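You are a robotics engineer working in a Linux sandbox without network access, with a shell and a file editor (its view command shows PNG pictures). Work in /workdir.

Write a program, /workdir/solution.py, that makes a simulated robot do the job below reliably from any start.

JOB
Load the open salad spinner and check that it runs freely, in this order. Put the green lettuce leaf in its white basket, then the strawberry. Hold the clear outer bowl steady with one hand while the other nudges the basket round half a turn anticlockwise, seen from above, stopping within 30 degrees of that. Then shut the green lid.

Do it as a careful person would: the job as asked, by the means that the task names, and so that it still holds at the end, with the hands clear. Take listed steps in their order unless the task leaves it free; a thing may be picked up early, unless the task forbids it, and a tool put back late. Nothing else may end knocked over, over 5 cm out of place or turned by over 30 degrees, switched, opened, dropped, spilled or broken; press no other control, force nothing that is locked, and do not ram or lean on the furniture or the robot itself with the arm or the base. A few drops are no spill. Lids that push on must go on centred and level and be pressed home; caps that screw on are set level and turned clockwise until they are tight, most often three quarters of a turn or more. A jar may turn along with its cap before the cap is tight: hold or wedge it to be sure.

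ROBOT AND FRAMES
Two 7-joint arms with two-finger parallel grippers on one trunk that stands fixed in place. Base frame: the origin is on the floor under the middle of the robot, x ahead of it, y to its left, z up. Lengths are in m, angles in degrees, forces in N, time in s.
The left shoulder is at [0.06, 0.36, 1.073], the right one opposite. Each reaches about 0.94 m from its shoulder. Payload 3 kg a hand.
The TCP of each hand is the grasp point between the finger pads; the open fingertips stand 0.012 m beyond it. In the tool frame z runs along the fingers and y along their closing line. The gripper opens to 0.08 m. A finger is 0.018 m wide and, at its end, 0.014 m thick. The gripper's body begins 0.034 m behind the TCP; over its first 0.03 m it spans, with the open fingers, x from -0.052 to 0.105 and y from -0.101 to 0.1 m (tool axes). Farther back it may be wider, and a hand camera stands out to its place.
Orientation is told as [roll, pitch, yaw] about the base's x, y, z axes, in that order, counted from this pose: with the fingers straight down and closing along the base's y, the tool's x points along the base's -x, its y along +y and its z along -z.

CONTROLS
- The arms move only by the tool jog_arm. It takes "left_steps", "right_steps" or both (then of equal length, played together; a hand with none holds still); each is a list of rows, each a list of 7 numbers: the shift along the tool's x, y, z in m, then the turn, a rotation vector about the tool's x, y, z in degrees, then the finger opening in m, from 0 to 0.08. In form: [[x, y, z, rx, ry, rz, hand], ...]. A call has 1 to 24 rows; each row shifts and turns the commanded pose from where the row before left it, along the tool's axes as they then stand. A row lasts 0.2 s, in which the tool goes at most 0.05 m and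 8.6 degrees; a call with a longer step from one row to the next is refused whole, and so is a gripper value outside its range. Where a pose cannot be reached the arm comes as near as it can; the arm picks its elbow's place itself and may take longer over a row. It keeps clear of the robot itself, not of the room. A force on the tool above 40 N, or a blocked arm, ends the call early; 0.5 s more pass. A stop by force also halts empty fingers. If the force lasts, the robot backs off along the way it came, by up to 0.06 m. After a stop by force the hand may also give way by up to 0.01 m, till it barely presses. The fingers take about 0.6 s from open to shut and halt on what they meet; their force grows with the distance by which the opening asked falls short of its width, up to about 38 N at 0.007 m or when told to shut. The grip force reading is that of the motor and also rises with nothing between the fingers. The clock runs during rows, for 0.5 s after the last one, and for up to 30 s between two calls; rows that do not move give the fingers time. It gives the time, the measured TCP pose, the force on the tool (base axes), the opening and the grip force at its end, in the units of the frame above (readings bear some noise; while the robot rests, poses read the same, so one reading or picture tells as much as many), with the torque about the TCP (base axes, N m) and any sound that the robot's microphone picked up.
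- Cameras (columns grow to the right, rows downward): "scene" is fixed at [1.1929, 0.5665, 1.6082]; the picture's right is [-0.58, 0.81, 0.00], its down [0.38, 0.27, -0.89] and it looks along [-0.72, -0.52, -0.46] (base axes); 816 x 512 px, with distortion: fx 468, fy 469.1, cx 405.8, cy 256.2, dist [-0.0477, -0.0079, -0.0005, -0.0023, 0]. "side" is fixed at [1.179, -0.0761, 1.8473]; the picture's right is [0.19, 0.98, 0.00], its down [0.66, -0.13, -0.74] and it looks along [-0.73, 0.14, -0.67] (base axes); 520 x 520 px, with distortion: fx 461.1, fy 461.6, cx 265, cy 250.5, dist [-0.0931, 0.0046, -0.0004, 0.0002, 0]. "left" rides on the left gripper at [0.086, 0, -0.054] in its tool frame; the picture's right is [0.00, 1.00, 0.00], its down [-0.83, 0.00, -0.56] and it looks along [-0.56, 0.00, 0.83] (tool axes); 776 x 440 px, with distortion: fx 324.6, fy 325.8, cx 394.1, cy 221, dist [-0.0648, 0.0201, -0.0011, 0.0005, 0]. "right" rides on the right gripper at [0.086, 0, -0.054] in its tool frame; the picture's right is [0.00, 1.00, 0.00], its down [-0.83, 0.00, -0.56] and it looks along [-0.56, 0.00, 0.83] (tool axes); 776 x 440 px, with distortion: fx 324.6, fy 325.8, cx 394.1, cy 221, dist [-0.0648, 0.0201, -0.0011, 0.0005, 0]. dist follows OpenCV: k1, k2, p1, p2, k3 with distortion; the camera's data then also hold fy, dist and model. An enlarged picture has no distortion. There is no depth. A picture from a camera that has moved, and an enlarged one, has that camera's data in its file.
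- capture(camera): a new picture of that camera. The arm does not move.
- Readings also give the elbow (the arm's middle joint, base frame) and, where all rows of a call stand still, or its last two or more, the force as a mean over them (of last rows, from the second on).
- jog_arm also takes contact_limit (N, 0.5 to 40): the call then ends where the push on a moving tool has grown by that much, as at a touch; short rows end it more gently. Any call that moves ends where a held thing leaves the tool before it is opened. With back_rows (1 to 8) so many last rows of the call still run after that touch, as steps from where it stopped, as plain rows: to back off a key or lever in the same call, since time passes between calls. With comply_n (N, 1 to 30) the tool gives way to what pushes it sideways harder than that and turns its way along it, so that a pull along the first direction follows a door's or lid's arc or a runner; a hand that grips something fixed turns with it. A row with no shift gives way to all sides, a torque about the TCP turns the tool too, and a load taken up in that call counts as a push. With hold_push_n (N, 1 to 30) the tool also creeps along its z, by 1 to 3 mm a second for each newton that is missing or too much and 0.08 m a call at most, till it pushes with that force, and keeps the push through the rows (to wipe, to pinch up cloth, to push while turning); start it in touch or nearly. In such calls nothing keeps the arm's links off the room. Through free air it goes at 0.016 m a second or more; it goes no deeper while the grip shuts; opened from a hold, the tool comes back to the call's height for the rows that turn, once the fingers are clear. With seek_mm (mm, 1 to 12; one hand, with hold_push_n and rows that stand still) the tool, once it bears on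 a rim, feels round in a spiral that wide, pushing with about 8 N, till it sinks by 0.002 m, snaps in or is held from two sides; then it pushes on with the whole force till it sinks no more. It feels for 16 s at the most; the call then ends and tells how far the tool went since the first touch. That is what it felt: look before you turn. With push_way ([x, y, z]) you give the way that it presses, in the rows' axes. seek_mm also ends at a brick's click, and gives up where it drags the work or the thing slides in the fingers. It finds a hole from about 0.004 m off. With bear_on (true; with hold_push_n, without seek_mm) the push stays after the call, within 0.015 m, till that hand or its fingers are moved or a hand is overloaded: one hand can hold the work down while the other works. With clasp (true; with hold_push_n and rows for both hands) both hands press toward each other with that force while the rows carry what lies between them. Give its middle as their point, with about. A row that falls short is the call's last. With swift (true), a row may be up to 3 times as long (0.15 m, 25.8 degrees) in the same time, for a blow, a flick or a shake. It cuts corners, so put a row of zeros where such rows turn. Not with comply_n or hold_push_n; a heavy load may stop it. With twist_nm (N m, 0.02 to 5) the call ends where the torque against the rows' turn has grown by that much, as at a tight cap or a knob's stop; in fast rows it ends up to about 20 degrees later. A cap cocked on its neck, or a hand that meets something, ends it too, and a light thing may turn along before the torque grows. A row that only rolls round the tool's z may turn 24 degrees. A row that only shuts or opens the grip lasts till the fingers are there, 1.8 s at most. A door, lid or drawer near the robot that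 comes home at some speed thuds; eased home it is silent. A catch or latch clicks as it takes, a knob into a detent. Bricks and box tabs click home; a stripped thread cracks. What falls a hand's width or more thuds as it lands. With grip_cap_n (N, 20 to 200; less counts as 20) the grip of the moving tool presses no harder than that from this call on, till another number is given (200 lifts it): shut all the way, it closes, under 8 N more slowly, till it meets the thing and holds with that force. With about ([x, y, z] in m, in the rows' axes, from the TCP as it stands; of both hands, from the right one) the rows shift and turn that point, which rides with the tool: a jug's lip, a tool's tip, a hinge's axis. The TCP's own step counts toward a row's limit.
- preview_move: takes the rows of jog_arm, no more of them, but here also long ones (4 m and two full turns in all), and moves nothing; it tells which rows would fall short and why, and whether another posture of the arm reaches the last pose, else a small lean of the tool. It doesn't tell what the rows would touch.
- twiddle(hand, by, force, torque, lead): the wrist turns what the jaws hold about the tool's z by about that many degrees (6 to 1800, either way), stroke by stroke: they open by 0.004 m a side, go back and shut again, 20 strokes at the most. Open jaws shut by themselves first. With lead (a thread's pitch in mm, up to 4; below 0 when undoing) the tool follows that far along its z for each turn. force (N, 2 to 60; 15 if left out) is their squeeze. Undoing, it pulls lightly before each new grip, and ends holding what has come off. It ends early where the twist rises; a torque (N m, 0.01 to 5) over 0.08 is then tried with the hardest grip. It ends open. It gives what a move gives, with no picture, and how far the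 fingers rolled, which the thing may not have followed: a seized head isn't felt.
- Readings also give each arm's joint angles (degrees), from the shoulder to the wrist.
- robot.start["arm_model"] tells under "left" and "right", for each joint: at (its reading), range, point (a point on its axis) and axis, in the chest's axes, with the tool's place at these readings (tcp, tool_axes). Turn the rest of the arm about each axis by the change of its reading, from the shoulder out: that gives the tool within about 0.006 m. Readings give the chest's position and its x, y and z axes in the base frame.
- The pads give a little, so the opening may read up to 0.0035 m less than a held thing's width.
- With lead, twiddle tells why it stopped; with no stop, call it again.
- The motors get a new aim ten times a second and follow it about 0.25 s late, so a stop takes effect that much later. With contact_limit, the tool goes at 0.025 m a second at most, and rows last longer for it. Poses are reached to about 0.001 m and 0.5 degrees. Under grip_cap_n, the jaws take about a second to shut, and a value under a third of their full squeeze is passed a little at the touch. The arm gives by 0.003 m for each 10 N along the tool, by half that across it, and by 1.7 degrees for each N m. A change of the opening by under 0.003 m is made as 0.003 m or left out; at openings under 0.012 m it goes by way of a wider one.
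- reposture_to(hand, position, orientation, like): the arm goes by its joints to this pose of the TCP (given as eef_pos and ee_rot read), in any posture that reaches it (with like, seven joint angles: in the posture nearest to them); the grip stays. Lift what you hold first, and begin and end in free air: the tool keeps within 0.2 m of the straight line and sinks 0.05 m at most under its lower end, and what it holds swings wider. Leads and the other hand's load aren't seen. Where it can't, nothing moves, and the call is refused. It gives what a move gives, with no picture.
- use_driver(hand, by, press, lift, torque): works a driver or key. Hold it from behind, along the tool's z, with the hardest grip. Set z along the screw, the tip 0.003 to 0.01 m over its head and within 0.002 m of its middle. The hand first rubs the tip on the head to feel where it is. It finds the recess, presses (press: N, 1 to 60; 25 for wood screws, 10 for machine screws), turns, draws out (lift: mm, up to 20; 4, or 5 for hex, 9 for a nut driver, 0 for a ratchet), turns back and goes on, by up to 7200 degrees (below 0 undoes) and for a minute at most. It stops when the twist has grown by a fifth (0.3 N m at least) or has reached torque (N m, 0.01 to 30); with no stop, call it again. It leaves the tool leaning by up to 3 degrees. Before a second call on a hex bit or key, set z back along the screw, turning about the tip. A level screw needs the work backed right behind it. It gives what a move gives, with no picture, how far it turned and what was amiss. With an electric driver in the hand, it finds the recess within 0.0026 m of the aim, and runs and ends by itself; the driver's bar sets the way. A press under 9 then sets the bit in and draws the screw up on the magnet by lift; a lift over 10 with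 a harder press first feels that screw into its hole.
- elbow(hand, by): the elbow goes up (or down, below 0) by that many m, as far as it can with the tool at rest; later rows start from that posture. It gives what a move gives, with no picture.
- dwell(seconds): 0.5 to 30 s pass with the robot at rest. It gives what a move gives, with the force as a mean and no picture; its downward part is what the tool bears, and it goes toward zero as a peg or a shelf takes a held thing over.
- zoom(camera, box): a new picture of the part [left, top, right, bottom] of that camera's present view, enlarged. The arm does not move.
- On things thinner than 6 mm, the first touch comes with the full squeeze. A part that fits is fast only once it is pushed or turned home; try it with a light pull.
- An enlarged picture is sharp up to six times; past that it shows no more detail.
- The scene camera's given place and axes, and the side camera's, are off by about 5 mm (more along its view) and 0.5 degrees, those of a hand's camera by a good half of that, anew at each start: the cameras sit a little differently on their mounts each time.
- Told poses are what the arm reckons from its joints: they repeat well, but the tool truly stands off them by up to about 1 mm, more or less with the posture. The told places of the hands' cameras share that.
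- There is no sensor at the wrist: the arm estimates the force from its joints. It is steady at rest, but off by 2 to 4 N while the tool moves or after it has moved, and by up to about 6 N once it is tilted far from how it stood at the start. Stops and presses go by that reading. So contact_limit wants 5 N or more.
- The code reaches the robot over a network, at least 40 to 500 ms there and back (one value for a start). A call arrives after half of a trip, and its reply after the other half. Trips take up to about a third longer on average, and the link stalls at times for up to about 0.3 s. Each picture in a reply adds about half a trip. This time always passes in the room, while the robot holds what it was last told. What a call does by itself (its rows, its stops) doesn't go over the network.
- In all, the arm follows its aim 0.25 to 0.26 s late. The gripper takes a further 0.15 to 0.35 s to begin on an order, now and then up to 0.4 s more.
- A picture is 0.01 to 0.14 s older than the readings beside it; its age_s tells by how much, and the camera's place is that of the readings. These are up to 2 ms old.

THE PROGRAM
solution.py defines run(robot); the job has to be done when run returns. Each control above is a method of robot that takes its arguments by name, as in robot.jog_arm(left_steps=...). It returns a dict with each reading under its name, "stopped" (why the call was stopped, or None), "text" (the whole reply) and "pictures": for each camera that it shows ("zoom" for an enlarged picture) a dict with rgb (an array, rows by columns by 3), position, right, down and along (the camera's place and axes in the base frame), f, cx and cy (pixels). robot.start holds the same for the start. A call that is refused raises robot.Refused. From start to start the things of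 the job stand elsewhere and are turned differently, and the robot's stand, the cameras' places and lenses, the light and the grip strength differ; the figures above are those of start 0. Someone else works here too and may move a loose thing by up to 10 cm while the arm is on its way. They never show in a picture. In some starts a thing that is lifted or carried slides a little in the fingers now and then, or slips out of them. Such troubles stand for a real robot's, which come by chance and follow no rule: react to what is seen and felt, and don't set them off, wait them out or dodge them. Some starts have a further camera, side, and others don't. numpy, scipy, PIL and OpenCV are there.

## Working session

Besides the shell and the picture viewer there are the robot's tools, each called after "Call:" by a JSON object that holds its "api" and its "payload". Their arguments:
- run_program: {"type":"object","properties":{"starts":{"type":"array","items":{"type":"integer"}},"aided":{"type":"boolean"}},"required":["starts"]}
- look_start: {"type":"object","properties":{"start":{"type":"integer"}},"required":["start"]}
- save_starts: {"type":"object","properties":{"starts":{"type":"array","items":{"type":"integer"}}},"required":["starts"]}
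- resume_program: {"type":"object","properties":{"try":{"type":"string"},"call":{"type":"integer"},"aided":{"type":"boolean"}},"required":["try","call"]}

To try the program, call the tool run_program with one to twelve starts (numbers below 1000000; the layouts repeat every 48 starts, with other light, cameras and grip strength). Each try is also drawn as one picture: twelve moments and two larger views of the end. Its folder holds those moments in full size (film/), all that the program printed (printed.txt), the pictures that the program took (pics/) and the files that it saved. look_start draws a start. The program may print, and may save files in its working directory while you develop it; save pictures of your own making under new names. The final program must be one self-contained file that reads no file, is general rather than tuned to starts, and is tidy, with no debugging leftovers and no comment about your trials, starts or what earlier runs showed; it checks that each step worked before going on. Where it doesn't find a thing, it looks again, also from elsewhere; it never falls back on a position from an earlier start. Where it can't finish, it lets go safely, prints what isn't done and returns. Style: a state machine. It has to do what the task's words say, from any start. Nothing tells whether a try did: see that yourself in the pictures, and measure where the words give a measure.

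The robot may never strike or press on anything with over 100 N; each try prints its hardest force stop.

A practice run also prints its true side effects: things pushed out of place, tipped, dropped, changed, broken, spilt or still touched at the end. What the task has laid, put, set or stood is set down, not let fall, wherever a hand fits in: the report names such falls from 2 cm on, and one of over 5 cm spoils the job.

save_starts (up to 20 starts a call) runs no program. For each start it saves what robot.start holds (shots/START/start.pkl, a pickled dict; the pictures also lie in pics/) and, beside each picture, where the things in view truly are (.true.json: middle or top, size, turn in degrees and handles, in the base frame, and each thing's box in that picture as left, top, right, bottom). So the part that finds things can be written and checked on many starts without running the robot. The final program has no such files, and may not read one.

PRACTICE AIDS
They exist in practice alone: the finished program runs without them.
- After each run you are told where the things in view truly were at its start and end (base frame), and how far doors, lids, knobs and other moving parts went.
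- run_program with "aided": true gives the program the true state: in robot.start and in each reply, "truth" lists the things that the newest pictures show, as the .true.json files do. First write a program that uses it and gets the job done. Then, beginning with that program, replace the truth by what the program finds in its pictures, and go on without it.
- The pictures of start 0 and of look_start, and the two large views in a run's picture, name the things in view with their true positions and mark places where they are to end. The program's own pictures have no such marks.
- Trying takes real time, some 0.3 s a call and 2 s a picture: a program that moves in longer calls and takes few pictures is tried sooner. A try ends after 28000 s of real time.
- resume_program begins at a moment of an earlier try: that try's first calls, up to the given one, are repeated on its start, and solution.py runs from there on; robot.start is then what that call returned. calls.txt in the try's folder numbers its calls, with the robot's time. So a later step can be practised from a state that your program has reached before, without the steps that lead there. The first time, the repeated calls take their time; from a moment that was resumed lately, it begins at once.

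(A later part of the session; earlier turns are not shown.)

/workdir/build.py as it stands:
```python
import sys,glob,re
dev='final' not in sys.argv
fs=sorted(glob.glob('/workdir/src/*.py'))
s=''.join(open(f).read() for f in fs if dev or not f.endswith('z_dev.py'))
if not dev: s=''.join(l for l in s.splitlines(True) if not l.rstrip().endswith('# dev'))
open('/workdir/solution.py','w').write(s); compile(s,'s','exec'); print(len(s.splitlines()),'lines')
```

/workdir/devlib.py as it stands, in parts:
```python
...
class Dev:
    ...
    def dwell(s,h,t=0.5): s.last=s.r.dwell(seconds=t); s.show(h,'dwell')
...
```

```bash
cd /workdir; awk '/STATE inspect/{n++} n==1' runs/043_start66/printed.txt | cut -c1-200 | head -120
```

```text
STATE inspect 112.1
    plan looking left cost 0.55 fault 0.0000 [ 2.329  0.081 -0.861  0.287] [  7. -14.  -7. 127. -24.  87. -44.]
       114.4 left repost at [0.4659 0.444  1.1122] off [-0.4  0.1  0.1] F [-1.   1.  -1.3] gap 0.0546/0.0545 0.1 N 
        truth leaf ([0.43, 0.44, 0.92], -123.0, 0)
    ring score 0.79
    spinner [0.4506 0.4628] 109.0 ERR [-1.4 -0.2] -0.3
    lid score 0.11
    spinner [0.4506 0.4628] 108.2 ERR [-1.4 -0.2] -1.2
    contents ['1.09', '0.00'] turned 0 true -0.0
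STATE pick 114.4
    plan grasping left cost 1.22 fault 0.0000 [ 3.6    0.441  0.01   0.     0.002 -0.013  0.005] [   3.  -61.  -71.  154.  -61.   46. -176.]
    plan placing left cost 1.38 fault 0.0005 [-2.59   0.111 -0.299 -0.001  0.003  0.959] [  28.  -32.  -35.  144.  -38.   71. -134.]
       121.0 left jog_ar at [0.466  0.444  1.1122] off [-0.3  0.1  0.1] F [-1.1  0.7 -1.4] gap 0.0589/0.0590 0.1 N 
       124.8 left repost at [0.4296 0.5815 1.305 ] off [ 0.8 -0.3 -0.1] F [-1.2  0.3 -0.8] gap 0.0589/0.0590 0.0 N 
       126.9 left repost at [0.2634 0.7294 1.4408] off [-0.4 -0.3 -0.5] F [ 0.   1.  -0.9] gap 0.0589/0.0590 0.1 N 
       129.5 left repost at [0.2629 0.7992 1.2239] off [-0.3  0.3  0.3] F [ 0.7  0.3 -0.5] gap 0.0589/0.0590 0.0 N 
       131.3 left repost at [0.2779 0.7276 1.0199] off [-0.3 -0.8 -0.1] F [ 0.1  2.  -0.8] gap 0.0589/0.0590 0.0 N 
    food strawberry [0.3236 0.732 ] 45 w 0.97 eyes 1 ERR [-1.4 -1. ] 3
    plan grasping left cost 1.23 fault 0.0000 [ 2.991  0.456  0.066  0.     0.005 -0.015  0.008] [   2.  -62.  -71.  156.  -65.   46. -164.]
       136.8 left jog_ar at [0.3077 0.7236 0.9566] off [-0.2 -0.1  0.7] F [0.4 1.6 0.4] gap 0.0589/0.0590 0.1 N 
    food strawberry [0.3245 0.7327] 45 w 0.93 eyes 1 ERR [-0.5 -0.3] 3
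       140.2 left jog_ar at [0.3215 0.731  0.9191] off [-0.1  0.1  0.1] F [-0.6  0.7 -0.6] gap 0.0589/0.0590 0.0 N 
       142.2 left jog_ar at [0.3215 0.731  0.9191] off [-0.1  0.1  0.1] F [-0.6  0.9 -0.7] gap 0.0398/0.0398 0.0 N 
       143.8 left jog_ar at [0.3215 0.731  0.9191] off [-0.1  0.1  0.1] F [-0.5  0.8 -0.8] gap 0.0367/0.0372 0.0 N 
       145.4 left jog_ar at [0.3215 0.731  0.9191] off [-0.1  0.1  0.1] F [-0.5  0.9 -0.8] gap 0.0335/0.0341 0.0 N 
       147.3 left jog_ar at [0.3215 0.731  0.9191] off [-0.1  0.1  0.1] F [-0.5  0.8 -0.8] gap 0.0386/0.0385 0.1 N 
       148.9 left jog_ar at [0.3215 0.731  0.9191] off [-0.1  0.1  0.1] F [-0.4  0.9 -0.7] gap 0.0359/0.0360 0.0 N 
       150.6 left jog_ar at [0.3215 0.731  0.9191] off [-0.1  0.1  0.1] F [-0.5  0.8 -0.9] gap 0.0328/0.0333 0.1 N 
       152.5 left jog_ar at [0.3215 0.731  0.9191] off [-0.1  0.1  0.1] F [-0.5  0.8 -0.7] gap 0.0378/0.0378 0.1 N 
       154.1 left jog_ar at [0.3215 0.731  0.9191] off [-0.1  0.1  0.1] F [-0.5  0.9 -0.8] gap 0.0347/0.0352 0.0 N 
       155.7 left jog_ar at [0.3215 0.731  0.9191] off [-0.1  0.1  0.1] F [-0.5  0.9 -0.8] gap 0.0316/0.0321 0.0 N 
       157.4 left jog_ar at [0.3215 0.731  0.9191] off [-0.1  0.1  0.1] F [-0.4  0.9 -0.8] gap 0.0367/0.0366 0.0 N 
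       159.1 left jog_ar at [0.3215 0.731  0.9191] off [-0.1  0.1  0.1] F [-0.4  0.9 -0.9] gap 0.0335/0.0341 0.1 N 
       160.7 left jog_ar at [0.3215 0.731  0.9191] off [-0.1  0.1  0.1] F [-0.4  1.  -0.9] gap 0.0308/0.0309 0.0 N 
       162.5 left jog_ar at [0.3215 0.731  0.9191] off [-0.1  0.1  0.1] F [-0.4  1.  -0.8] gap 0.0359/0.0358 0.0 N 
       164.2 left jog_ar at [0.3215 0.731  0.9191] off [-0.1  0.1  0.1] F [-0.4  0.9 -0.9] gap 0.0328/0.0333 0.1 N 
       165.8 left jog_ar at [0.3215 0.731  0.9191] off [-0.1  0.1  0.1] F [-0.4  0.8 -0.9] gap 0.0300/0.0302 0.6 N 
       167.7 left jog_ar at [0.3215 0.731  0.9191] off [-0.1  0.1  0.1] F [-0.4  1.  -0.8] gap 0.0347/0.0350 0.0 N 
       169.2 left jog_ar at [0.3215 0.731  0.9191] off [-0.1  0.1  0.1] F [-0.4  0.9 -0.9] gap 0.0320/0.0321 0.1 N 
       170.9 left jog_ar at [0.3215 0.731  0.9191] off [-0.1  0.1  0.1] F [-0.4  0.8 -0.9] gap 0.0293/0.0294 0.8 N 
       172.7 left jog_ar at [0.3215 0.731  0.9191] off [-0.1  0.1  0.1] F [-0.5  0.8 -0.8] gap 0.0343/0.0343 0.1 N 
       174.4 left jog_ar at [0.3215 0.731  0.9191] off [-0.1  0.1  0.1] F [-0.5  0.9 -0.9] gap 0.0316/0.0317 0.0 N 
       176.1 left jog_ar at [0.3215 0.731  0.919 ] off [-0.1  0.1  0. ] F [-0.5  0.9 -1. ] gap 0.0293/0.0290 0.9 N 
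       177.9 left jog_ar at [0.3215 0.731  0.919 ] off [-0.1  0.1  0. ] F [-0.4  0.8 -1. ] gap 0.0343/0.0343 0.1 N 
       179.5 left jog_ar at [0.3215 0.731  0.919 ] off [-0.1  0.1  0. ] F [-0.5  0.9 -0.9] gap 0.0312/0.0317 0.0 N 
       181.1 left jog_ar at [0.3215 0.731  0.919 ] off [-0.1  0.1  0. ] F [-0.4  0.9 -1. ] gap 0.0289/0.0286 1.6 N 
       183.1 left jog_ar at [0.3215 0.731  0.919 ] off [-0.1  0.1  0. ] F [-0.4  0.9 -0.9] gap 0.0339/0.0339 0.0 N 
       184.7 left jog_ar at [0.3215 0.731  0.919 ] off [-0.1  0.1  0. ] F [-0.5  0.9 -0.9] gap 0.0308/0.0313 0.1 N 
       186.5 left jog_ar at [0.3215 0.731  0.9191] off [-0.1  0.1  0.1] F [-0.3  0.9 -0.7] gap 0.0250/0.0282 13.0 N stopped in row 3 (left hand): the held thing left the tool; the commanded pose is no
       189.5 left jog_ar at [0.2762 0.7242 1.0166] off [-0.5 -0.7 -0.3] F [ 1.9  1.7 -0.6] gap 0.0281/0.0282 0.0 N 
pick: the strawberry has slipped out
STATE recover 189.5
STATE survey 189.5
    spinner score 1.19
    spinner [0.4506 0.4628] 108.2 ERR [-1.4 -0.2] -1.2
    food strawberry [0.3237 0.7318] 40 w 3.35 eyes 3 ERR [-1.3 -1.2] -2
STATE pick 189.5
    plan grasping left cost 1.14 fault 0.0000 [ 3.03   0.461  0.052  0.    -0.007 -0.011  0.011] [  -2.  -57.  -70.  158.  -61.   40. -170.]
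    plan placing left cost 1.39 fault 0.0004 [-2.496  0.124 -0.291 -0.     0.002  0.96 ] [  26.  -31.  -33.  144.  -36.   72. -130.]
       200.5 left jog_ar at [0.2764 0.7246 1.0169] off [-0.3 -0.3 -0. ] F [ 2.1  2.4 -1.3] gap 0.0593/0.0590 0.0 N 
       201.8 left repost at [0.2708 0.7163 1.0097] off [-0.4 -0.2  0.2] F [-0.9  0.8 -1.4] gap 0.0593/0.0590 0.2 N 
    food strawberry [0.3236 0.7321] 40 w 0.98 eyes 1 ERR [-1.4 -0.9] -2
    plan grasping left cost 1.12 fault 0.0000 [ 3.03   0.461  0.052  0.    -0.007 -0.011  0.011] [  -2.  -58.  -70.  158.  -62.   41. -170.]
       206.5 left jog_ar at [0.3073 0.7236 0.9559] off [-0.4 -0.4 -0. ] F [-0.4  0.4 -0.4] gap 0.0593/0.0590 0.0 N 
    food strawberry [0.3246 0.7327] 40 w 0.99 eyes 1 ERR [-0.4 -0.3] -2
       209.9 left jog_ar at [0.3214 0.7309 0.9195] off [-0.3 -0.3  0.6] F [-1.3  0.7 -0.1] gap 0.0593/0.0590 0.0 N 
       211.8 left jog_ar at [0.3214 0.7308 0.9195] off [-0.3 -0.4  0.6] F [-1.4  0.8 -0.2] gap 0.0394/0.0395 0.1 N 
       213.3 left jog_ar at [0.3214 0.7308 0.9195] off [-0.3 -0.4  0.6] F [-1.3  0.8 -0.1] gap 0.0363/0.0368 0.0 N 
       214.9 left jog_ar at [0.3214 0.7308 0.9195] off [-0.3 -0.4  0.6] F [-1.4  0.8  0. ] gap 0.0331/0.0337 0.2 N 
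       216.7 left jog_ar at [0.3214 0.7308 0.9195] off [-0.3 -0.4  0.6] F [-1.4  0.8 -0.1] gap 0.0382/0.0381 0.1 N 
       218.3 left jog_ar at [0.3214 0.7308 0.9195] off [-0.3 -0.4  0.6] F [-1.4  0.8  0. ] gap 0.0351/0.0356 0.0 N 
       220.0 left jog_ar at [0.3214 0.7308 0.9195] off [-0.3 -0.4  0.6] F [-1.5  0.8  0. ] gap 0.0324/0.0325 0.0 N 
       222.1 left jog_ar at [0.3214 0.7308 0.9195] off [-0.3 -0.4  0.6] F [-1.4  0.8  0. ] gap 0.0371/0.0374 0.0 N 
       223.7 left jog_ar at [0.3214 0.7308 0.9195] off [-0.3 -0.4  0.6] F [-1.4  0.7  0. ] gap 0.0343/0.0345 0.1 N 
       225.3 left jog_ar at [0.3214 0.7308 0.9195] off [-0.3 -0.4  0.6] F [-1.4  0.7  0. ] gap 0.0312/0.0317 0.0 N 
       227.3 left jog_ar at [0.3214 0.7308 0.9195] off [-0.3 -0.4  0.6] F [-1.5  0.7 -0.1] gap 0.0363/0.0362 0.1 N 
       228.9 left jog_ar at [0.3214 0.7308 0.9195] off [-0.3 -0.4  0.6] F [-1.4  0.8  0. ] gap 0.0331/0.0337 0.0 N 
       230.5 left jog_ar at [0.3214 0.7308 0.9195] off [-0.3 -0.4  0.6] F [-1.5  0.6  0. ] gap 0.0300/0.0305 0.0 N 
       232.4 left jog_ar at [0.3214 0.7308 0.9195] off [-0.3 -0.4  0.6] F [-1.4  0.7  0. ] gap 0.0351/0.0350 0.1 N 
       234.0 left jog_ar at [0.3214 0.7308 0.9195] off [-0.3 -0.4  0.6] F [-1.4  0.7  0.1] gap 0.0324/0.0325 0.0 N 
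       235.6 left jog_ar at [0.3214 0.7308 0.9195] off [-0.3 -0.4  0.6] F [-1.3  0.8  0.1] gap 0.0293/0.0298 0.0 N 
       237.6 left jog_ar at [0.3214 0.7308 0.9195] off [-0.3 -0.4  0.6] F [-1.5  0.8  0. ] gap 0.0343/0.0343 0.1 N 
       239.3 left jog_ar at [0.3214 0.7308 0.9195] off [-0.3 -0.4  0.6] F [-1.4  0.8  0. ] gap 0.0312/0.0317 0.0 N 
       240.8 left jog_ar at [0.3214 0.7308 0.9195] off [-0.3 -0.4  0.6] F [-1.5  0.8  0. ] gap 0.0281/0.0286 0.1 N 
       242.7 left jog_ar at [0.3214 0.7308 0.9195] off [-0.3 -0.4  0.6] F [-1.4  0.8  0. ] gap 0.0331/0.0331 0.0 N 
       244.3 left jog_ar at [0.3214 0.7308 0.9195] off [-0.3 -0.4  0.6] F [-1.5  0.7  0. ] gap 0.0300/0.0305 0.1 N 
       245.9 left jog_ar at [0.3214 0.7308 0.9195] off [-0.3 -0.4  0.6] F [-1.4  0.8  0.1] gap 0.0273/0.0274 0.0 N 
       247.7 left jog_ar at [0.3214 0.7308 0.9195] off [-0.3 -0.4  0.6] F [-1.4  0.7  0. ] gap 0.0324/0.0323 0.1 N 
       249.3 left jog_ar at [0.3214 0.7308 0.9195] off [-0.3 -0.4  0.6] F [-1.3  0.7  0. ] gap 0.0293/0.0298 0.1 N 
       250.9 left jog_ar at [0.3214 0.7308 0.9195] off [-0.3 -0.4  0.6] F [-1.3  0.6  0.1] gap 0.0265/0.0267 0.9 N 
       252.7 left jog_ar at [0.3214 0.7308 0.9195] off [-0.3 -0.4  0.6] F [-1.3  0.8  0. ] gap 0.0316/0.0315 0.1 N 
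       254.3 left jog_ar at [0.3214 0.7308 0.9195] off [-0.3 -0.4  0.6] F [-1.4  0.8  0.1] gap 0.0285/0.0290 0.0 N 
       255.9 left jog_ar at [0.3214 0.7308 0.9195] off [-0.3 -0.4  0.6] F [-1.3  0.7  0. ] gap 0.0261/0.0259 0.7 N 
       257.9 left jog_ar at [0.3214 0.7308 0.9195] off [-0.3 -0.4  0.6] F [-1.4  0.8  0. ] gap 0.0312/0.0311 0.0 N 
       259.6 left jog_ar at [0.3214 0.7308 0.9195] off [-0.3 -0.4  0.6] F [-1.3  0.7  0.1] gap 0.0281/0.0286 0.0 N 
       261.3 left jog_ar at [0.3214 0.7308 0.9195] off [-0.3 -0.4  0.6] F [-1.3  0.7  0. ] gap 0.0261/0.0255 1.7 N 
       264.3 left jog_ar at [0.2711 0.7168 1.0097] off [-0.   0.   0.2] F [-0.6 -0.3 -1.2] gap 0.0261/0.0255 2.4 N 
STATE place 264.3
       267.2 left repost at [0.2389 0.7754 1.1453] off [-0.3  0.4  0.8] F [-0.4  0.4 -1. ] gap 0.0261/0.0255 1.5 N 
       269.0 left repost at [0.2071 0.7251 1.3072] off [-0.1  0.   0.5] F [-0.4  0.8 -0.3] gap 0.0261/0.0255 1.7 N 
       271.1 left repost at [0.3395 0.5033 1.2598] off [-0.  -0.7 -0.2] F [-0.4  1.6  0. ] gap 0.0261/0.0255 1.6 N 
       273.2 left repost at [0.435  0.4832 1.0744] off [-0.5 -0.2  0.4] F [-0.2  0.3 -0.4] gap 0.0261/0.0255 1.9 N 
        truth strawberry ([0.437, 0.485, 1.069], -43.0, 27)
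    ring score 0.45
    spinner [0.4508 0.4628] 108.2 ERR [-1.2 -0.2] -1.2
    plan placing left cost 1.15 fault 0.0004 [-2.496  0.124 -0.291 -0.     0.002  0.96 ] [  25.  -31.  -32.  144.  -36.   71. -130.]
       279.7 left jog_ar at [0.4356 0.4835 0.9598] off [0.  0.2 0.3] F [0.2 0.4 1.3] gap 0.0261/0.0255 1.2 N 
        truth strawberry ([0.437, 0.485, 0.955], -43.0, 27)
       282.4 left jog_ar at [0.4356 0.4835 0.96  ] off [0.  0.2 0.5] F [0.2 0.3 1.2] gap 0.0378/0.0381 0.1 N 
       285.4 left jog_ar at [0.4361 0.4835 1.0741] off [0.5 0.2 0.1] F [-0.1  2.2 -0.8] gap 0.0378/0.0381 0.0 N 
```

```bash
cd /workdir; grep -B1 "left the tool" runs/*/printed.txt | sed -E 's/ at \[.*\] F/ F/' | cut -c1-170 | tail -70; grep -n "186\.\|184\." runs/043_start66/calls.txt | cut -c1-400; cat mkexp.py; cat exp5.py
```

```text
runs/039_start9/printed.txt:        48.0 right jog_ar F [ 0.3  1.7 -0.4] gap 0.0420/0.0421 2.6 N stopped in row 3 (right hand): the held thing left the tool; the commande
--
runs/039_start9/printed.txt-       105.5 left jog_ar F [-0.9  1.5 -0.1] gap 0.0357/0.0360 0.0 N 
runs/039_start9/printed.txt:       106.6 left jog_ar F [-0.8  1.4 -0.2] gap 0.0331/0.0331 2.6 N stopped in row 3 (left hand): the held thing left the tool; the commanded 
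--
runs/040_start10/printed.txt-       143.5 left jog_ar F [ 0.6 -0.3  1. ] gap 0.0316/0.0313 2.3 N 
runs/040_start10/printed.txt:       145.7 left jog_ar F [ 0.1 -1.1  1.1] gap 0.0309/0.0313 0.1 N stopped in row 8 (left hand): the held thing left the tool; the commanded
--
runs/040_start11/printed.txt-       129.5 left jog_ar F [ 1.3  1.4 -0.1] gap 0.0355/0.0358 0.1 N 
runs/040_start11/printed.txt:       130.8 left jog_ar F [ 1.3  1.3 -0.3] gap 0.0331/0.0329 2.1 N stopped in row 3 (left hand): the held thing left the tool; the commanded
--
runs/040_start12/printed.txt-        79.4 right jog_ar F [-0.9  1.7  0.8] gap 0.0410/0.0410 1.9 N 
runs/040_start12/printed.txt:        80.2 right jog_ar F [ 0.3  1.6 -0.3] gap 0.0410/0.0410 1.1 N stopped in row 1 (right hand): the held thing left the tool; the command
--
runs/040_start12/printed.txt-STATE place 170.5
runs/040_start12/printed.txt:       172.8 left repost F [-0.3 -0.3  0.5] gap 0.0299/0.0298 1.2 N stopped (left hand): the held thing left the tool; the commanded pose is 
runs/040_start12/printed.txt:place: stopped (left hand): the held thing left the tool; the commanded pose is now the measured one
--
runs/040_start14/printed.txt-STATE place 143.4
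runs/040_start14/printed.txt:       145.6 left repost F [ 0.2  1.5 -2.8] gap 0.0282/0.0280 1.4 N stopped (left hand): the held thing left the tool; the commanded pose is 
runs/040_start14/printed.txt:place: stopped (left hand): the held thing left the tool; the commanded pose is now the measured one
--
runs/040_start3/printed.txt-       125.8 left jog_ar F [ 1.3 -0.2  1. ] gap 0.0351/0.0355 0.1 N 
runs/040_start3/printed.txt:       127.1 left jog_ar F [ 1.4 -0.2  0.8] gap 0.0324/0.0325 2.1 N stopped in row 3 (left hand): the held thing left the tool; the commanded 
--
runs/040_start8/printed.txt-       143.5 left jog_ar F [0.  1.3 1. ] gap 0.0325/0.0327 0.0 N 
runs/040_start8/printed.txt:       145.0 left jog_ar F [-0.1  1.2  1.1] gap 0.0300/0.0299 1.5 N stopped in row 3 (left hand): the held thing left the tool; the commanded 
--
runs/040_start8/printed.txt-       154.2 left repost F [ 0.1  1.6 -0.1] gap 0.0297/0.0293 2.3 N 
runs/040_start8/printed.txt:       156.0 left repost F [-0.6 -0.8  1. ] gap 0.0294/0.0293 1.0 N stopped (left hand): the held thing left the tool; the commanded pose is n
runs/040_start8/printed.txt:place: stopped (left hand): the held thing left the tool; the commanded pose is now the measured one
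--
runs/042_start20/printed.txt-       235.1 left jog_ar F [0.  0.8 1.9] gap 0.0311/0.0315 0.0 N 
runs/042_start20/printed.txt:       236.5 left jog_ar F [0.  0.5 1.9] gap 0.0286/0.0285 1.7 N stopped in row 3 (left hand): the held thing left the tool; the commanded po
--
runs/042_start22/printed.txt-       153.2 left jog_ar F [-1.4 -0.6  0.9] gap 0.0310/0.0315 0.0 N 
runs/042_start22/printed.txt:       154.7 left jog_ar F [-1.4 -0.6  1.1] gap 0.0283/0.0284 1.9 N stopped in row 3 (left hand): the held thing left the tool; the commanded
--
runs/042_start23/printed.txt-       115.2 left jog_ar F [-1.4 -1.1 -0.2] gap 0.0306/0.0310 0.1 N 
runs/042_start23/printed.txt:       116.5 left jog_ar F [-1.4 -1.1 -0.3] gap 0.0282/0.0280 2.4 N stopped in row 3 (left hand): the held thing left the tool; the commanded
--
runs/042_start23/printed.txt-        truth leaf ([0.596, 0.06, 0.92], 105.0, 0) | strawberry ([0.62, 0.007, 0.93], 145.0, 48) | spinner ([0.602, 0.019, 0.964], -90.0, 0) 
runs/042_start23/printed.txt:       245.2 left jog_ar F [ 1.6  0.7 -0.6] gap 0.0450/0.0480 0.1 N stopped in row 10 (left hand): the held thing left the tool; the commande
--
runs/043_start49/printed.txt-       264.6 left jog_ar F [ 2.9  3.1 -0.4] gap 0.0501/0.0480 18.0 N 
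runs/043_start49/printed.txt:       266.5 left jog_ar F [-0.4  1.8  1.1] gap 0.0468/0.0480 1.7 N stopped in row 7 (left hand): the held thing left the tool; the commanded
--
runs/043_start50/printed.txt-        77.8 left jog_ar F [0.  0.2 1.1] gap 0.0435/0.0438 0.1 N 
runs/043_start50/printed.txt:        79.2 left jog_ar F [-0.1  0.3  0.9] gap 0.0410/0.0409 2.1 N stopped in row 3 (left hand): the held thing left the tool; the commanded
--
runs/043_start50/printed.txt-       154.6 left jog_ar F [-1.4  0.6  2.2] gap 0.0311/0.0314 0.0 N 
runs/043_start50/printed.txt:       155.9 left jog_ar F [-1.3  0.7  2.3] gap 0.0286/0.0285 1.9 N stopped in row 3 (left hand): the held thing left the tool; the commanded
--
runs/043_start53/printed.txt-       110.7 left jog_ar F [1.  0.1 0.1] gap 0.0306/0.0308 0.2 N 
runs/043_start53/printed.txt:       112.0 left jog_ar F [1.  0.2 0. ] gap 0.0281/0.0280 1.8 N stopped in row 3 (left hand): the held thing left the tool; the commanded po
--
runs/043_start53/printed.txt-       115.8 left jog_ar F [0.9 0.2 0.2] gap 0.0277/0.0274 4.0 N 
runs/043_start53/printed.txt:       118.7 left jog_ar F [ 1.7 -1.4 -1.1] gap 0.0272/0.0274 0.1 N stopped in row 10 (left hand): the held thing left the tool; the commande
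--
runs/043_start53/printed.txt-       164.9 left jog_ar F [3.4 1.5 0.3] gap 0.0308/0.0310 0.0 N 
runs/043_start53/printed.txt:       166.3 left jog_ar F [3.4 1.5 0.3] gap 0.0283/0.0282 2.9 N stopped in row 3 (left hand): the held thing left the tool; the commanded po
--
runs/043_start53/printed.txt-        truth leaf ([0.628, 0.01, 0.92], 66.0, 0) | strawberry ([0.628, 0.082, 0.929], 144.0, 83) | spinner ([0.634, 0.051, 0.964], -106.0, 0
runs/043_start53/printed.txt:       294.2 right jog_ar F [-0.9 -2.3 -1.2] gap 0.0460/0.0480 0.0 N stopped in row 6 (right hand): the held thing left the tool; the command
--
runs/043_start55/printed.txt-       149.8 left jog_ar F [0.8 0.2 0.5] gap 0.0305/0.0309 0.1 N 
runs/043_start55/printed.txt:       151.1 left jog_ar F [0.8 0.2 0.5] gap 0.0281/0.0279 2.0 N stopped in row 3 (left hand): the held thing left the tool; the commanded po
--
runs/043_start66/printed.txt-       184.7 left jog_ar F [-0.5  0.9 -0.9] gap 0.0308/0.0313 0.1 N 
runs/043_start66/printed.txt:       186.5 left jog_ar F [-0.3  0.9 -0.7] gap 0.0250/0.0282 13.0 N stopped in row 3 (left hand): the held thing left the tool; the commande
90:90 184.7 s jog_arm
91:91 186.5 s jog_arm
"""python mkexp.py START FILE: dev build + a shim for resumed tries + FILE"""
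import sys,subprocess,pickle
subprocess.run([sys.executable,'build.py'])
d=pickle.load(open(f'shots/{int(sys.argv[1])%48}/start.pkl','rb'))
keep={k:d[k] for k in ('arm_model','chest position','chest axes')}
open('solution.py','a').write('''
def resumed(robot):
    st = dict(%r, **{k: v for k, v in robot.start.items() if k != 'arm_model'})
    st['pictures'] = {c: robot.capture(camera=c)['pictures'][c] for c in ('scene', 'left', 'right')}
    robot.start = st
    return robot
''' % keep + open(sys.argv[2]).read())
import numpy as np
def run(robot):
    st = dict(t=robot.start['time_s'])
    def grip(o, n=3):
        r = robot.jog_arm(**{H + '_steps': [[0.0] * 6 + [o / 1000]] * n}, grip_cap_n=20)
        st['g'], st['f'], st['dt'], st['t'] = r[H + '_finger_gap'] * 1000, r[H + '_grasp_force'], r['time_s'] - st['t'], r['time_s']
        return '%.1f:%.1f%s' % (st['g'], st['f'], '!' if r['stopped'] else '')
    out = []; aim = W
    for k in range(N):
        grip(aim + 6); grip(st['g'] - 2.6); g = st['g']
        out.append('%.1f>' % (g - 3) + grip(g - 2.6))
        if st['f'] > 8 or '!' in out[-1]: break
        aim = st['g'] - 1
    print(*out); grip(60)
```

```bash
cd /workdir; cat > t39.py <<'EOF'
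import glob,re,numpy as np
R=[]
for f in sorted(glob.glob('runs/0[234]*/printed.txt')):
    prev=None
    for l in open(f):
        m=re.match(r' +([\d.]+) (\w+) (\w+) at .* gap ([\d.]+)/([\d.]+) ([\d.]+) N(.*)',l)
        if not m: continue
        t,h,c,g,o,F,rest=m.groups(); t,g,o,F=float(t),float(g)*1000,float(o)*1000,float(F)
        if prev and prev[1]==h and c=='jog_ar' and abs(prev[2]-o-2.6)<0.15 and abs(prev[3]-o)>1: R.append((f,t,t-prev[0],prev[2],prev[3],o,g,F,'left the' in rest))
        prev=(t,h,g,o)
print(len(R))
d=np.array([r[3]-r[6] for r in R]); print(np.histogram(d,np.arange(0,7,0.25)))
for r in R:
    if r[3]-r[6]>3.5 or r[7]>2.9 or r[6]-r[5]>0.45: print(r[0][5:-12],'t %.1f dt %.1f before %.1f/%.1f told %.1f after %.1f F %.1f %s'%r[1:])
EOF
python t39.py; sed -n 1,200p runs/043_start66/calls.txt | sed -n '88,93p'; cat exp4.py
```

```text
1441
(array([  0,   0,   0,   0,   0,   0,   0,   4,  21,  50,  88, 412, 859,
         5,   0,   0,   0,   0,   0,   0,   1,   0,   0,   1,   0,   0,
         0]), array([0.  , 0.25, 0.5 , 0.75, 1.  , 1.25, 1.5 , 1.75, 2.  , 2.25, 2.5 ,
       2.75, 3.  , 3.25, 3.5 , 3.75, 4.  , 4.25, 4.5 , 4.75, 5.  , 5.25,
       5.5 , 5.75, 6.  , 6.25, 6.5 , 6.75]))
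032_start5 t 134.9 dt 1.4 before 30.7/31.0 told 28.1 after 28.6 F 2.8 False
036_start1 t 58.1 dt 1.6 before 44.1/44.4 told 41.5 after 42.3 F 2.6 False
036_start1 t 151.5 dt 1.6 before 30.7/31.0 told 28.1 after 28.7 F 1.6 False
036_start1 t 156.9 dt 2.0 before 30.2/30.2 told 27.6 after 28.4 F 3.2 False
036_start13 t 173.3 dt 1.6 before 30.7/31.0 told 28.1 after 25.7 F 18.3 True
036_start13 t 252.5 dt 1.3 before 26.9/27.2 told 24.3 after 25.0 F 2.9 False
036_start17 t 144.9 dt 1.6 before 31.1/31.4 told 28.5 after 29.2 F 3.5 False
036_start18 t 136.5 dt 1.7 before 30.0/30.4 told 27.4 after 27.7 F 5.5 False
039_start4 t 196.3 dt 1.4 before 32.4/32.8 told 29.8 after 30.3 F 3.0 False
040_start10 t 221.7 dt 1.3 before 31.2/31.6 told 28.6 after 29.0 F 3.2 False
043_start50 t 160.4 dt 1.7 before 30.5/30.9 told 27.9 after 28.4 F 2.3 False
043_start53 t 115.8 dt 1.2 before 30.0/30.5 told 27.4 after 27.7 F 4.0 False
043_start66 t 186.5 dt 1.8 before 30.8/31.3 told 28.2 after 25.0 F 13.0 True
043_start66 t 261.3 dt 1.7 before 28.1/28.6 told 25.5 after 26.1 F 1.7 False
88 181.1 s jog_arm
89 183.1 s jog_arm
90 184.7 s jog_arm
91 186.5 s jog_arm
92 189.5 s jog_arm
93 190.0 s capture
import numpy as np
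def run(robot):
    st = dict(t=robot.start['time_s'])
    def grip(o, n=3):
        r = robot.jog_arm(**{H + '_steps': [[0.0] * 6 + [o / 1000]] * n}, grip_cap_n=20)
        st['g'], st['f'], st['dt'], st['t'] = r[H + '_finger_gap'] * 1000, r[H + '_grasp_force'], r['time_s'] - st['t'], r['time_s']
        return '%.1f:%.1f(%.1f)%s' % (st['g'], st['f'], st['dt'], '!' if r['stopped'] else '')
    for a in FREE:
        grip(52); grip(45); g = st['g']; print('free ask', a, '%.1f >' % g, grip(g - a), grip(g - a))
    for a, s, n in PLAN:
        out = []
        for _ in range(n):
            grip(W + 6 - s + 1); grip(W + 3 - s); g = st['g']
            out.append('%.1f>' % g + grip(g - a))
            if st['f'] > 8 or '!' in out[-1]: print('ask', a, 'short', s, *out); grip(45); return
        print('ask', a, 'short', s, *out)
    grip(45)
```

```bash
cd /workdir; cat > solution.py <<'EOF'
import numpy as np
H='left'
def run(robot):
    st = dict(t=robot.start['time_s'], g=robot.start[H + '_finger_gap'] * 1000)
    def grip(o, n=3):
        r = robot.jog_arm(**{H + '_steps': [[0.0] * 6 + [o / 1000]] * n}, grip_cap_n=20)
        st['g'], st['f'], st['dt'], st['t'] = r[H + '_finger_gap'] * 1000, r[H + '_grasp_force'], r['time_s'] - st['t'], r['time_s']
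        st['r'] = r
        return '%.1f:%.1f(%.2f)%s' % (st['g'], st['f'], st['dt'], '!' if r['stopped'] else '')
    print(st['g'], grip(st['g'] - 2.6)); print(st['r']['text'])
    for i in range(3):
        r = robot.dwell(seconds=0.5); print(r[H + '_finger_gap'], r[H + '_grasp_force'])
EOF
```

```text
(no output)
```

Call:
{"api": "resume_program", "payload": {"try": "043_start66", "call": 90, "aided": true}}

```text
start 66: the program ran to its end; ended at 191 s after 4 calls; force stops 0; side effects: strawberry is still touched; picture: runs/044_start66/film.png
truly, at the start (base frame, m): lettuce leaf middle [0.71, 0.287, 0.904], turned -121.0 degrees; salad spinner basket top [0.452, 0.463, 0.916], turned 19.0 degrees; strawberry middle [0.325, 0.733, 0.914], turned -48.0 degrees; salad spinner middle [0.449, 0.47, 0.964], turned 19.0 degrees; salad spinner basket middle [0.452, 0.463, 0.947], turned to -0.0 degrees (shut 0.0, open 360.0); salad spinner lid middle [0.395, 0.626, 1.158], turned to 105.0 degrees (shut 0.0, open 105.0)
truly, at the end (base frame, m): lettuce leaf middle [0.43, 0.44, 0.92], turned -123.0 degrees; salad spinner basket top [0.452, 0.463, 0.916], turned 19.0 degrees; strawberry middle [0.325, 0.732, 0.914], turned -48.0 degrees; salad spinner middle [0.449, 0.47, 0.964], turned 19.0 degrees; salad spinner basket middle [0.452, 0.463, 0.947], turned to -0.0 degrees (shut 0.0, open 360.0); salad spinner lid middle [0.395, 0.626, 1.158], turned to 105.0 degrees (shut 0.0, open 105.0); cutlery top drawer middle [0.268, 0.749, 0.767], slid to 0.0 (shut 0.0, open 0.38); salad spinner crank middle [0.383, 0.66, 1.103], turned to -0.0 degrees (shut 0.0, open 360.0); soda carafe middle [0.55, 0.875, 0.995], turned -45.0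 degrees; cream jug middle [0.41, 1.027, 0.975], turned -25.0 degrees; soda carafe middle [0.628, 0.798, 0.995], turned -45.0 degrees; cutlery second drawer middle [0.266, 0.747, 0.598], slid to 0.0 (shut 0.0, open 0.38); ginger beer jug middle [0.551, 1.028, 0.975], turned -105.0 degrees; crown cap middle [0.709, 0.684, 0.908], turned 135.0 degrees; crown cap middle [0.741, 0.717, 0.908], turned 135.0 degrees; crown cap tin middle [0.741, 0.684, 0.91], turned 139.0 degrees
truly, parts that move: salad spinner basket turns from 0 (shut) to 360 (open) degrees: -0 at the start, -0 to -0 on the way, -0 at the end; salad spinner lid turns from 0 (shut) to 105 (open) degrees: 105 at the start, 105 to 105 on the way, 105 at the end; salad spinner crank turns from 0 (shut) to 360 (open) degrees: -0 at the start, -0 to -0 on the way, -0 at the end; cutlery top drawer slides from 0 (shut) to 380 (open) mm: 0 at the start, 0 to 0 on the way, 0 at the end; cutlery second drawer slides from 0 (shut) to 380 (open) mm: 0 at the start, 0 to 0 on the way, 0 at the end
30.8 28.5:3.0(1.60)
time_s: 186.3
left_eef_pos: [0.3215, 0.7311, 0.919]
left_ee_rot: [3.8, 25.9, -143.8]
left_wrist_force: [-0.5, 0.9, -0.9]
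left_mean force: [-0.46, 0.89, -0.87]
left_torque: [-0.05, 0.2, -0.04]
left_finger_gap: 0.0285
left_grasp_force: 3.0
left_joint angles: [22.4, -42.7, -94.2, 151.8, -77.8, 22.5, -151.7]
left_elbow: [-0.1109, 0.5191, 1.3011]
right_eef_pos: [0.2384, -0.614, 1.467]
right_ee_rot: [0.1, -1.0, -55.2]
right_wrist_force: [0.4, -0.9, -0.1]
right_mean force: [0.38, -0.9, -0.05]
right_torque: [0.02, 0.14, 0.05]
right_finger_gap: 0.08
right_grasp_force: 0.0
right_joint angles: [-54.2, -25.0, -0.5, 82.0, -0.1, 121.9, 0.5]
right_elbow: [0.0251, -0.3129, 1.394]
left joints allow a turn about the tool's z of: [60.0, -360.0]
chest position: [0.0001, -0.0, 1.073]
chest axes: [[1.0, 0.0, 0.0], [0.0, 1.0, 0.0], [0.0, 0.0, 1.0]]
0.0285 3.6
0.0285 3.4
0.0285 3.1
```

```bash
cd /workdir; cat > solution.py <<'EOF'
import numpy as np
H='left'
def run(robot):
    st = dict(t=robot.start['time_s'], g=robot.start[H + '_finger_gap'] * 1000)
    def grip(o, n=3):
        r = robot.jog_arm(**{H + '_steps': [[0.0] * 6 + [o / 1000]] * n}, grip_cap_n=20)
        st['g'], st['f'], st['dt'], st['t'] = r[H + '_finger_gap'] * 1000, r[H + '_grasp_force'], r['time_s'] - st['t'], r['time_s']
        st['r'] = r
        return '%.1f:%.1f(%.1f)%s' % (st['g'], st['f'], st['dt'], '!' if r['stopped'] else '')
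    for n, reps in ((1, 8), (3, 8)):
      for T in (28.3, 27.9, 27.5):
        out = []
        for i in range(reps):
            grip(T + 5)
            out.append(grip(T, n))
            if n == 1:
                r = robot.dwell(seconds=0.5); st['t'] = r['time_s']; out[-1] += '>%.1f' % (r[H + '_finger_gap'] * 1000)
            if st['f'] > 8: break
        print(n, T, *out)
        if st['f'] > 8: grip(40); return
    grip(40)
EOF
```

```text
(no output)
```

Call:
{"api": "resume_program", "payload": {"try": "043_start66", "call": 90}}

```text
start 66: the program ran to its end; ended at 400 s after 121 calls; force stops 0; side effects: strawberry broken; picture: runs/045_start66/film.png
truly, at the start (base frame, m): lettuce leaf middle [0.71, 0.287, 0.904], turned -121.0 degrees; salad spinner basket top [0.452, 0.463, 0.916], turned 19.0 degrees; strawberry middle [0.325, 0.733, 0.914], turned -48.0 degrees; salad spinner middle [0.449, 0.47, 0.964], turned 19.0 degrees; salad spinner basket middle [0.452, 0.463, 0.947], turned to -0.0 degrees (shut 0.0, open 360.0); salad spinner lid middle [0.395, 0.626, 1.158], turned to 105.0 degrees (shut 0.0, open 105.0)
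truly, at the end (base frame, m): lettuce leaf middle [0.43, 0.44, 0.92], turned -123.0 degrees; salad spinner basket top [0.452, 0.463, 0.916], turned 19.0 degrees; strawberry middle [0.325, 0.732, 0.914], turned -49.0 degrees; salad spinner middle [0.449, 0.47, 0.964], turned 19.0 degrees; salad spinner basket middle [0.452, 0.463, 0.947], turned to -0.0 degrees (shut 0.0, open 360.0); salad spinner lid middle [0.395, 0.626, 1.158], turned to 105.0 degrees (shut 0.0, open 105.0); salad spinner crank middle [0.383, 0.66, 1.103], turned to -0.0 degrees (shut 0.0, open 360.0); soda carafe middle [0.55, 0.875, 0.995], turned -45.0 degrees; cream jug middle [0.41, 1.027, 0.975], turned -25.0 degrees; soda carafe middle [0.628, 0.798, 0.995], turned -45.0 degrees; ginger beer jug middle [0.551, 1.028, 0.975], turned -105.0 degrees; crown cap middle [0.709, 0.684, 0.908], turned 135.0 degrees; crown cap middle [0.741, 0.717, 0.908], turned 135.0 degrees; crown cap tin middle [0.741, 0.684, 0.91], turned 139.0 degrees; crown cap middle [0.741, 0.652, 0.908], turned 135.0 degrees
truly, parts that move: salad spinner basket turns from 0 (shut) to 360 (open) degrees: -0 at the start, -0 to -0 on the way, -0 at the end; salad spinner lid turns from 0 (shut) to 105 (open) degrees: 105 at the start, 105 to 105 on the way, 105 at the end; salad spinner crank turns from 0 (shut) to 360 (open) degrees: -0 at the start, -0 to -0 on the way, -0 at the end
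1 28.3 28.9:2.0(1.6)>28.9 28.9:1.9(1.4)>28.9 28.9:1.8(1.8)>28.9 28.9:2.5(1.4)>28.9 28.9:1.5(1.3)>28.9 28.9:2.0(1.4)>28.9 28.9:2.0(1.6)>28.9 28.9:2.3(1.5)>28.9
1 27.9 28.5:3.9(1.6)>28.5 28.5:3.6(1.4)>28.1 28.1:0.1(1.6)>28.1 28.1:0.1(1.6)>28.1 28.1:0.0(1.5)>28.1 28.1:0.0(1.6)>28.1 28.1:0.0(1.4)>28.1 28.1:0.0(1.6)>28.1
1 27.5 27.3:0.2(1.3)>27.3 27.3:0.1(1.4)>27.3 27.3:0.3(1.6)>27.3 27.3:0.0(1.6)>27.3 27.3:0.2(1.4)>27.3 27.3:0.1(1.6)>27.3 27.3:0.1(1.6)>27.3 27.3:0.0(1.4)>27.3
3 28.3 28.5:0.1(1.9) 28.5:0.0(1.8) 28.5:0.0(1.8) 28.5:0.1(1.8) 28.5:0.1(1.9) 28.5:0.1(2.0) 28.5:0.0(2.0) 28.5:0.0(2.0)
3 27.9 28.5:0.1(2.0) 28.5:0.1(2.1) 28.5:0.0(2.1) 28.5:0.1(1.8) 28.5:0.0(2.0) 28.5:0.1(1.8) 28.5:0.1(2.0) 28.5:0.0(2.0)
3 27.5 27.3:0.0(1.8) 27.3:0.1(2.2) 27.3:0.0(1.9) 27.3:0.1(2.0) 27.3:0.1(2.0) 27.3:0.1(2.1) 27.3:0.1(2.3) 27.3:0.0(1.8)
```

```bash
cd /workdir; for r in 033_start1 034_start1 035_start1 037_start13 038_start13 041_start13; do echo == $r; grep -vE "^ +$" runs/$r/printed.txt | cut -c1-600 | head -24; done; cat exp3.py
```

```text
== 033_start1
Traceback (most recent call last):
  File "solution.py", line 1464, in run
    job = Job(robot); rig = job.rig
  File "solution.py", line 984, in __init__
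    self.rig = Rig(robot)
               ~~~^^^^^^^
  File "solution.py", line 888, in __init__
    self.mounts = {hand: mount_error(pictures[hand], *self.pose(hand)) for hand in HANDS}
                                     ~~~~~~~~^^^^^^
KeyError: 'left'
== 034_start1
    plan shutting left cost 5.29 fault 0.0006 [ 0.199  0.631  3.615 -0.059  1.122  0.024] [  10.   26.   12.   79. -144.   35.  -40.]
chain [[ -54.  -25.   -1.   82.   -0.  122.    0.]
 [  10.   26.   12.   79. -144.   35.  -40.]]
to [-33.  -8.   3.  81. -48.  93. -13.] [0.4166 0.7379 1.4765]
REFUSED it found no way there; nothing moved
to [-51. -23.  -0.  82.  -6. 119.  -1.] [0.2506 0.6382 1.4634]
       285.1 left repost at [0.2506 0.6388 1.4636] off [0.  0.6 0.2] F [0.5 0.6 0.3] gap 0.0699/0.0699 0.1 N 
to [-49. -21.   0.  82. -12. 115.  -3.] [0.2657 0.6609 1.4609]
       286.4 left repost at [0.2652 0.661  1.4616] off [-0.5  0.1  0.7] F [ 0.1  1.7 -0.1] gap 0.0699/0.0699 0.2 N 
to [-46. -18.   1.  81. -18. 111.  -5.] [0.2834 0.6815 1.4601]
       287.7 left repost at [0.2834 0.6817 1.4607] off [0.  0.2 0.6] F [ 0.   1.8 -0.2] gap 0.0699/0.0699 0.1 N 
to [-43. -16.   1.  81. -24. 108.  -7.] [0.3038 0.6996 1.4609]
       289.1 left repost at [0.3045 0.6997 1.4609] off [ 0.7  0.1 -0. ] F [0.1 0.5 0.9] gap 0.0699/0.0699 0.1 N 
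to [-41. -14.   2.  81. -30. 104.  -8.] [0.3273 0.7148 1.4633]
       290.5 left repost at [0.3274 0.7151 1.4633] off [ 0.1  0.3 -0. ] F [-1.2  0.6 -0.2] gap 0.0699/0.0699 0.1 N 
to [-38. -12.   2.  81. -36. 100. -10.] [0.3539 0.7266 1.4669]
       291.9 left repost at [0.3539 0.726  1.4672] off [-0.  -0.6  0.3] F [0.  1.4 0.1] gap 0.0699/0.0699 0.1 N 
to [-35. -10.   3.  81. -42.  97. -12.] [0.3838 0.7344 1.4715]
       293.2 left repost at [0.3839 0.7336 1.4725] off [ 0.1 -0.8  1. ] F [ 0.2  1.  -0.8] gap 0.0699/0.0699 0.0 N 
to [-33.  -8.   3.  81. -48.  93. -13.] [0.4166 0.7379 1.4765]
       294.5 left repost at [0.416  0.7375 1.4773] off [-0.6 -0.4  0.8] F [0.3 1.1 0.6] gap 0.0699/0.0699 0.1 N 
== 035_start1
full REFUSED it found no way there; nothing moved
half ok [-44. -16.   1.  81. -24. 108.  -6.]
 back ok [-54. -25.  -1.  82.  -0. 122.   0.]
3/4 ok [-38. -12.   2.  81. -36. 101. -10.]
 back ok [-54. -25.  -1.  82.  -0. 122.   0.]
shoulder ok [-32.  -8.   2.  81.  -0. 123.   0.]
 back ok [-54. -25.  -1.  82.  -0. 122.   0.]
wrist ok [-54. -25.  -1.  82. -48.  93. -13.]
 back ok [-54. -25.  -0.  82.  -0. 122.   0.]
j5 ok [-34.  -8.   4.  81. -48. 122.   0.]
 back ok [-54. -25.  -1.  82.   0. 122.   0.]
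j6 ok [-33.  -8.   3.  81.  -0.  94. -13.]
 back ok [-54. -25.  -1.  82.  -0. 122.   0.]
in ok [-33. -25.  -1.  82.  -1. 123.   0.]
full from 20 further in REFUSED it found no way there; nothing moved
== 037_start13
free ask 0.8 45.1 > 45.1:0.0(1.3) 45.1:0.0(1.4)
free ask 1.2 45.1 > 45.1:0.0(1.3) 45.1:0.1(1.4)
free ask 1.6 45.1 > 45.1:0.2(1.4) 45.1:0.0(1.3)
free ask 2.0 45.1 > 42.0:0.1(1.3) 42.0:0.1(1.3)
ask 2.6 short 0.5 33.1>30.2:0.9(1.8)
ask 1.7 short 0.5 33.1>30.5:0.8(1.3)
ask 1.7 short 1.5 32.4>32.4:0.0(1.3) 32.4>32.4:0.2(1.3) 32.4>32.4:0.1(1.3)
ask 1.7 short 2.0 31.4>31.4:0.0(1.3) 31.4>31.4:0.1(1.5) 31.4>31.4:0.1(1.3) 31.4>31.4:0.1(1.3)
ask 1.7 short 2.5 31.4>31.4:0.1(1.3) 31.4>31.4:0.0(1.4) 31.4>31.4:0.1(1.3) 31.4>31.4:0.1(1.3) 31.4>31.4:0.0(1.4)
ask 1.7 short 3.0 30.5>25.0:14.4(1.4)!
== 038_start13
31.1>31.0:0.0 30.1>30.2:0.6 29.2>29.8:0.6 28.7>29.3:1.8 28.4>29.3:1.7 28.2>29.0:2.1 28.2>29.0:2.1 28.2>29.0:2.5 28.2>29.0:2.5 28.0>29.0:2.4 28.0>29.0:2.8 28.0>29.0:2.5 28.0>29.0:3.0 28.0>29.0:2.8 28.0>29.0:2.3 28.0>29.0:2.1 28.0>29.0:2.7 28.0>29.0:2.5 28.0>29.0:2.3 28.0>29.0:3.1 28.0>29.0:2.7 28.0>29.0:2.5 28.0>29.0:2.1 28.0>29.0:2.4 28.0>29.0:2.5 28.0>29.0:2.4 28.0>29.0:2.9 28.0>29.0:2.6 28.0>29.0:2.9 28.0>29.0:3.0 28.0>29.0:2.6 28.0>29.0:2.5 28.0>29.0:2.3 28.0>29.0:2.4 28.0>29.0:2.3 28.0>29.0:2.2 28.0>29.0:2.8 28.0>29.0:2.7 28.0>28.8:2.6 28.0>29.0:2.8 28.0>28.8:2.5 28.0>28.8:2.8 28.0>28.8:2.
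== 041_start13
139.5 [0.6477, 0.1507, 0.9195] [0.4, 0.4, -40.8] 0.0401 0.0 None ["left joints allow a turn about the tool's z of: [220.0, -140.0]"]
145.2 [0.6476, 0.1507, 0.9195] [0.3, 0.4, -20.9] 0.0348 0.0 None ['fingers rolled: -20.0', 'strokes: 1']
146.9 [0.6474, 0.1506, 0.9194] [0.5, 0.0, -20.9] 0.0497 0.1 None ["left joints allow a turn about the tool's z of: [240.0, -120.0]"]
def run(robot):
    global dev_call
    dev_call = lambda *a: None
    job = Job(resumed(robot)); rig = job.rig
    a, b = rig.posture('left'), rad([-33, -8, 3, 81, -48, 93, -13])
    def go(tag, q):
        try: rig.swing('left', q); print(tag, 'ok', np.degrees(rig.posture('left')).round()); return True
        except robot.Refused as e: print(tag, 'REFUSED', e)
    def back():
        if not go(' back', a):
            for q in np.linspace(rig.posture('left'), a, 9)[1:]: rig.swing('left', q)
    for tag, m in (('full', 1), ('half', 0.5), ('3/4', 0.75), ('shoulder', np.r_[1, 1, 1, 1, 0, 0, 0]), ('wrist', np.r_[0, 0, 0, 0, 1, 1, 1]), ('j5', np.r_[1, 1, 1, 1, 1, 0, 0]), ('j6', np.r_[1, 1, 1, 1, 0, 1, 1])):
        if go(tag, a + m * (b - a)): back()
    o = rad([20, 0, 0, 0, 0, 0, 0]); go('in', a + o); go('full from 20 further in', b + o)
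```

```bash
cd /workdir; cat > solution.py <<'EOF'
import numpy as np
H='right'
def run(robot):
    st = dict(t=robot.start['time_s'], g=robot.start[H + '_finger_gap'] * 1000)
    def grip(o, n=3):
        r = robot.jog_arm(**{H + '_steps': [[0.0] * 6 + [o / 1000]] * n}, grip_cap_n=20)
        st['g'], st['f'], st['dt'], st['t'] = r[H + '_finger_gap'] * 1000, r[H + '_grasp_force'], r['time_s'] - st['t'], r['time_s']
        st['r'] = r
        return '%.1f' % st['g']
    Ts = np.arange(29.0, 27.3, -0.2)
    print('T', Ts.round(1))
    for n in (1, 3):
      for d in (2.5, 3.2, 4, 5, 6):
        out = []
        for T in Ts:
            a = grip(T + 12) and grip(T + d, n)
            out.append(a + '>' + grip(T, n))
        print(n, d, *out)
EOF
```

```text
(no output)
```

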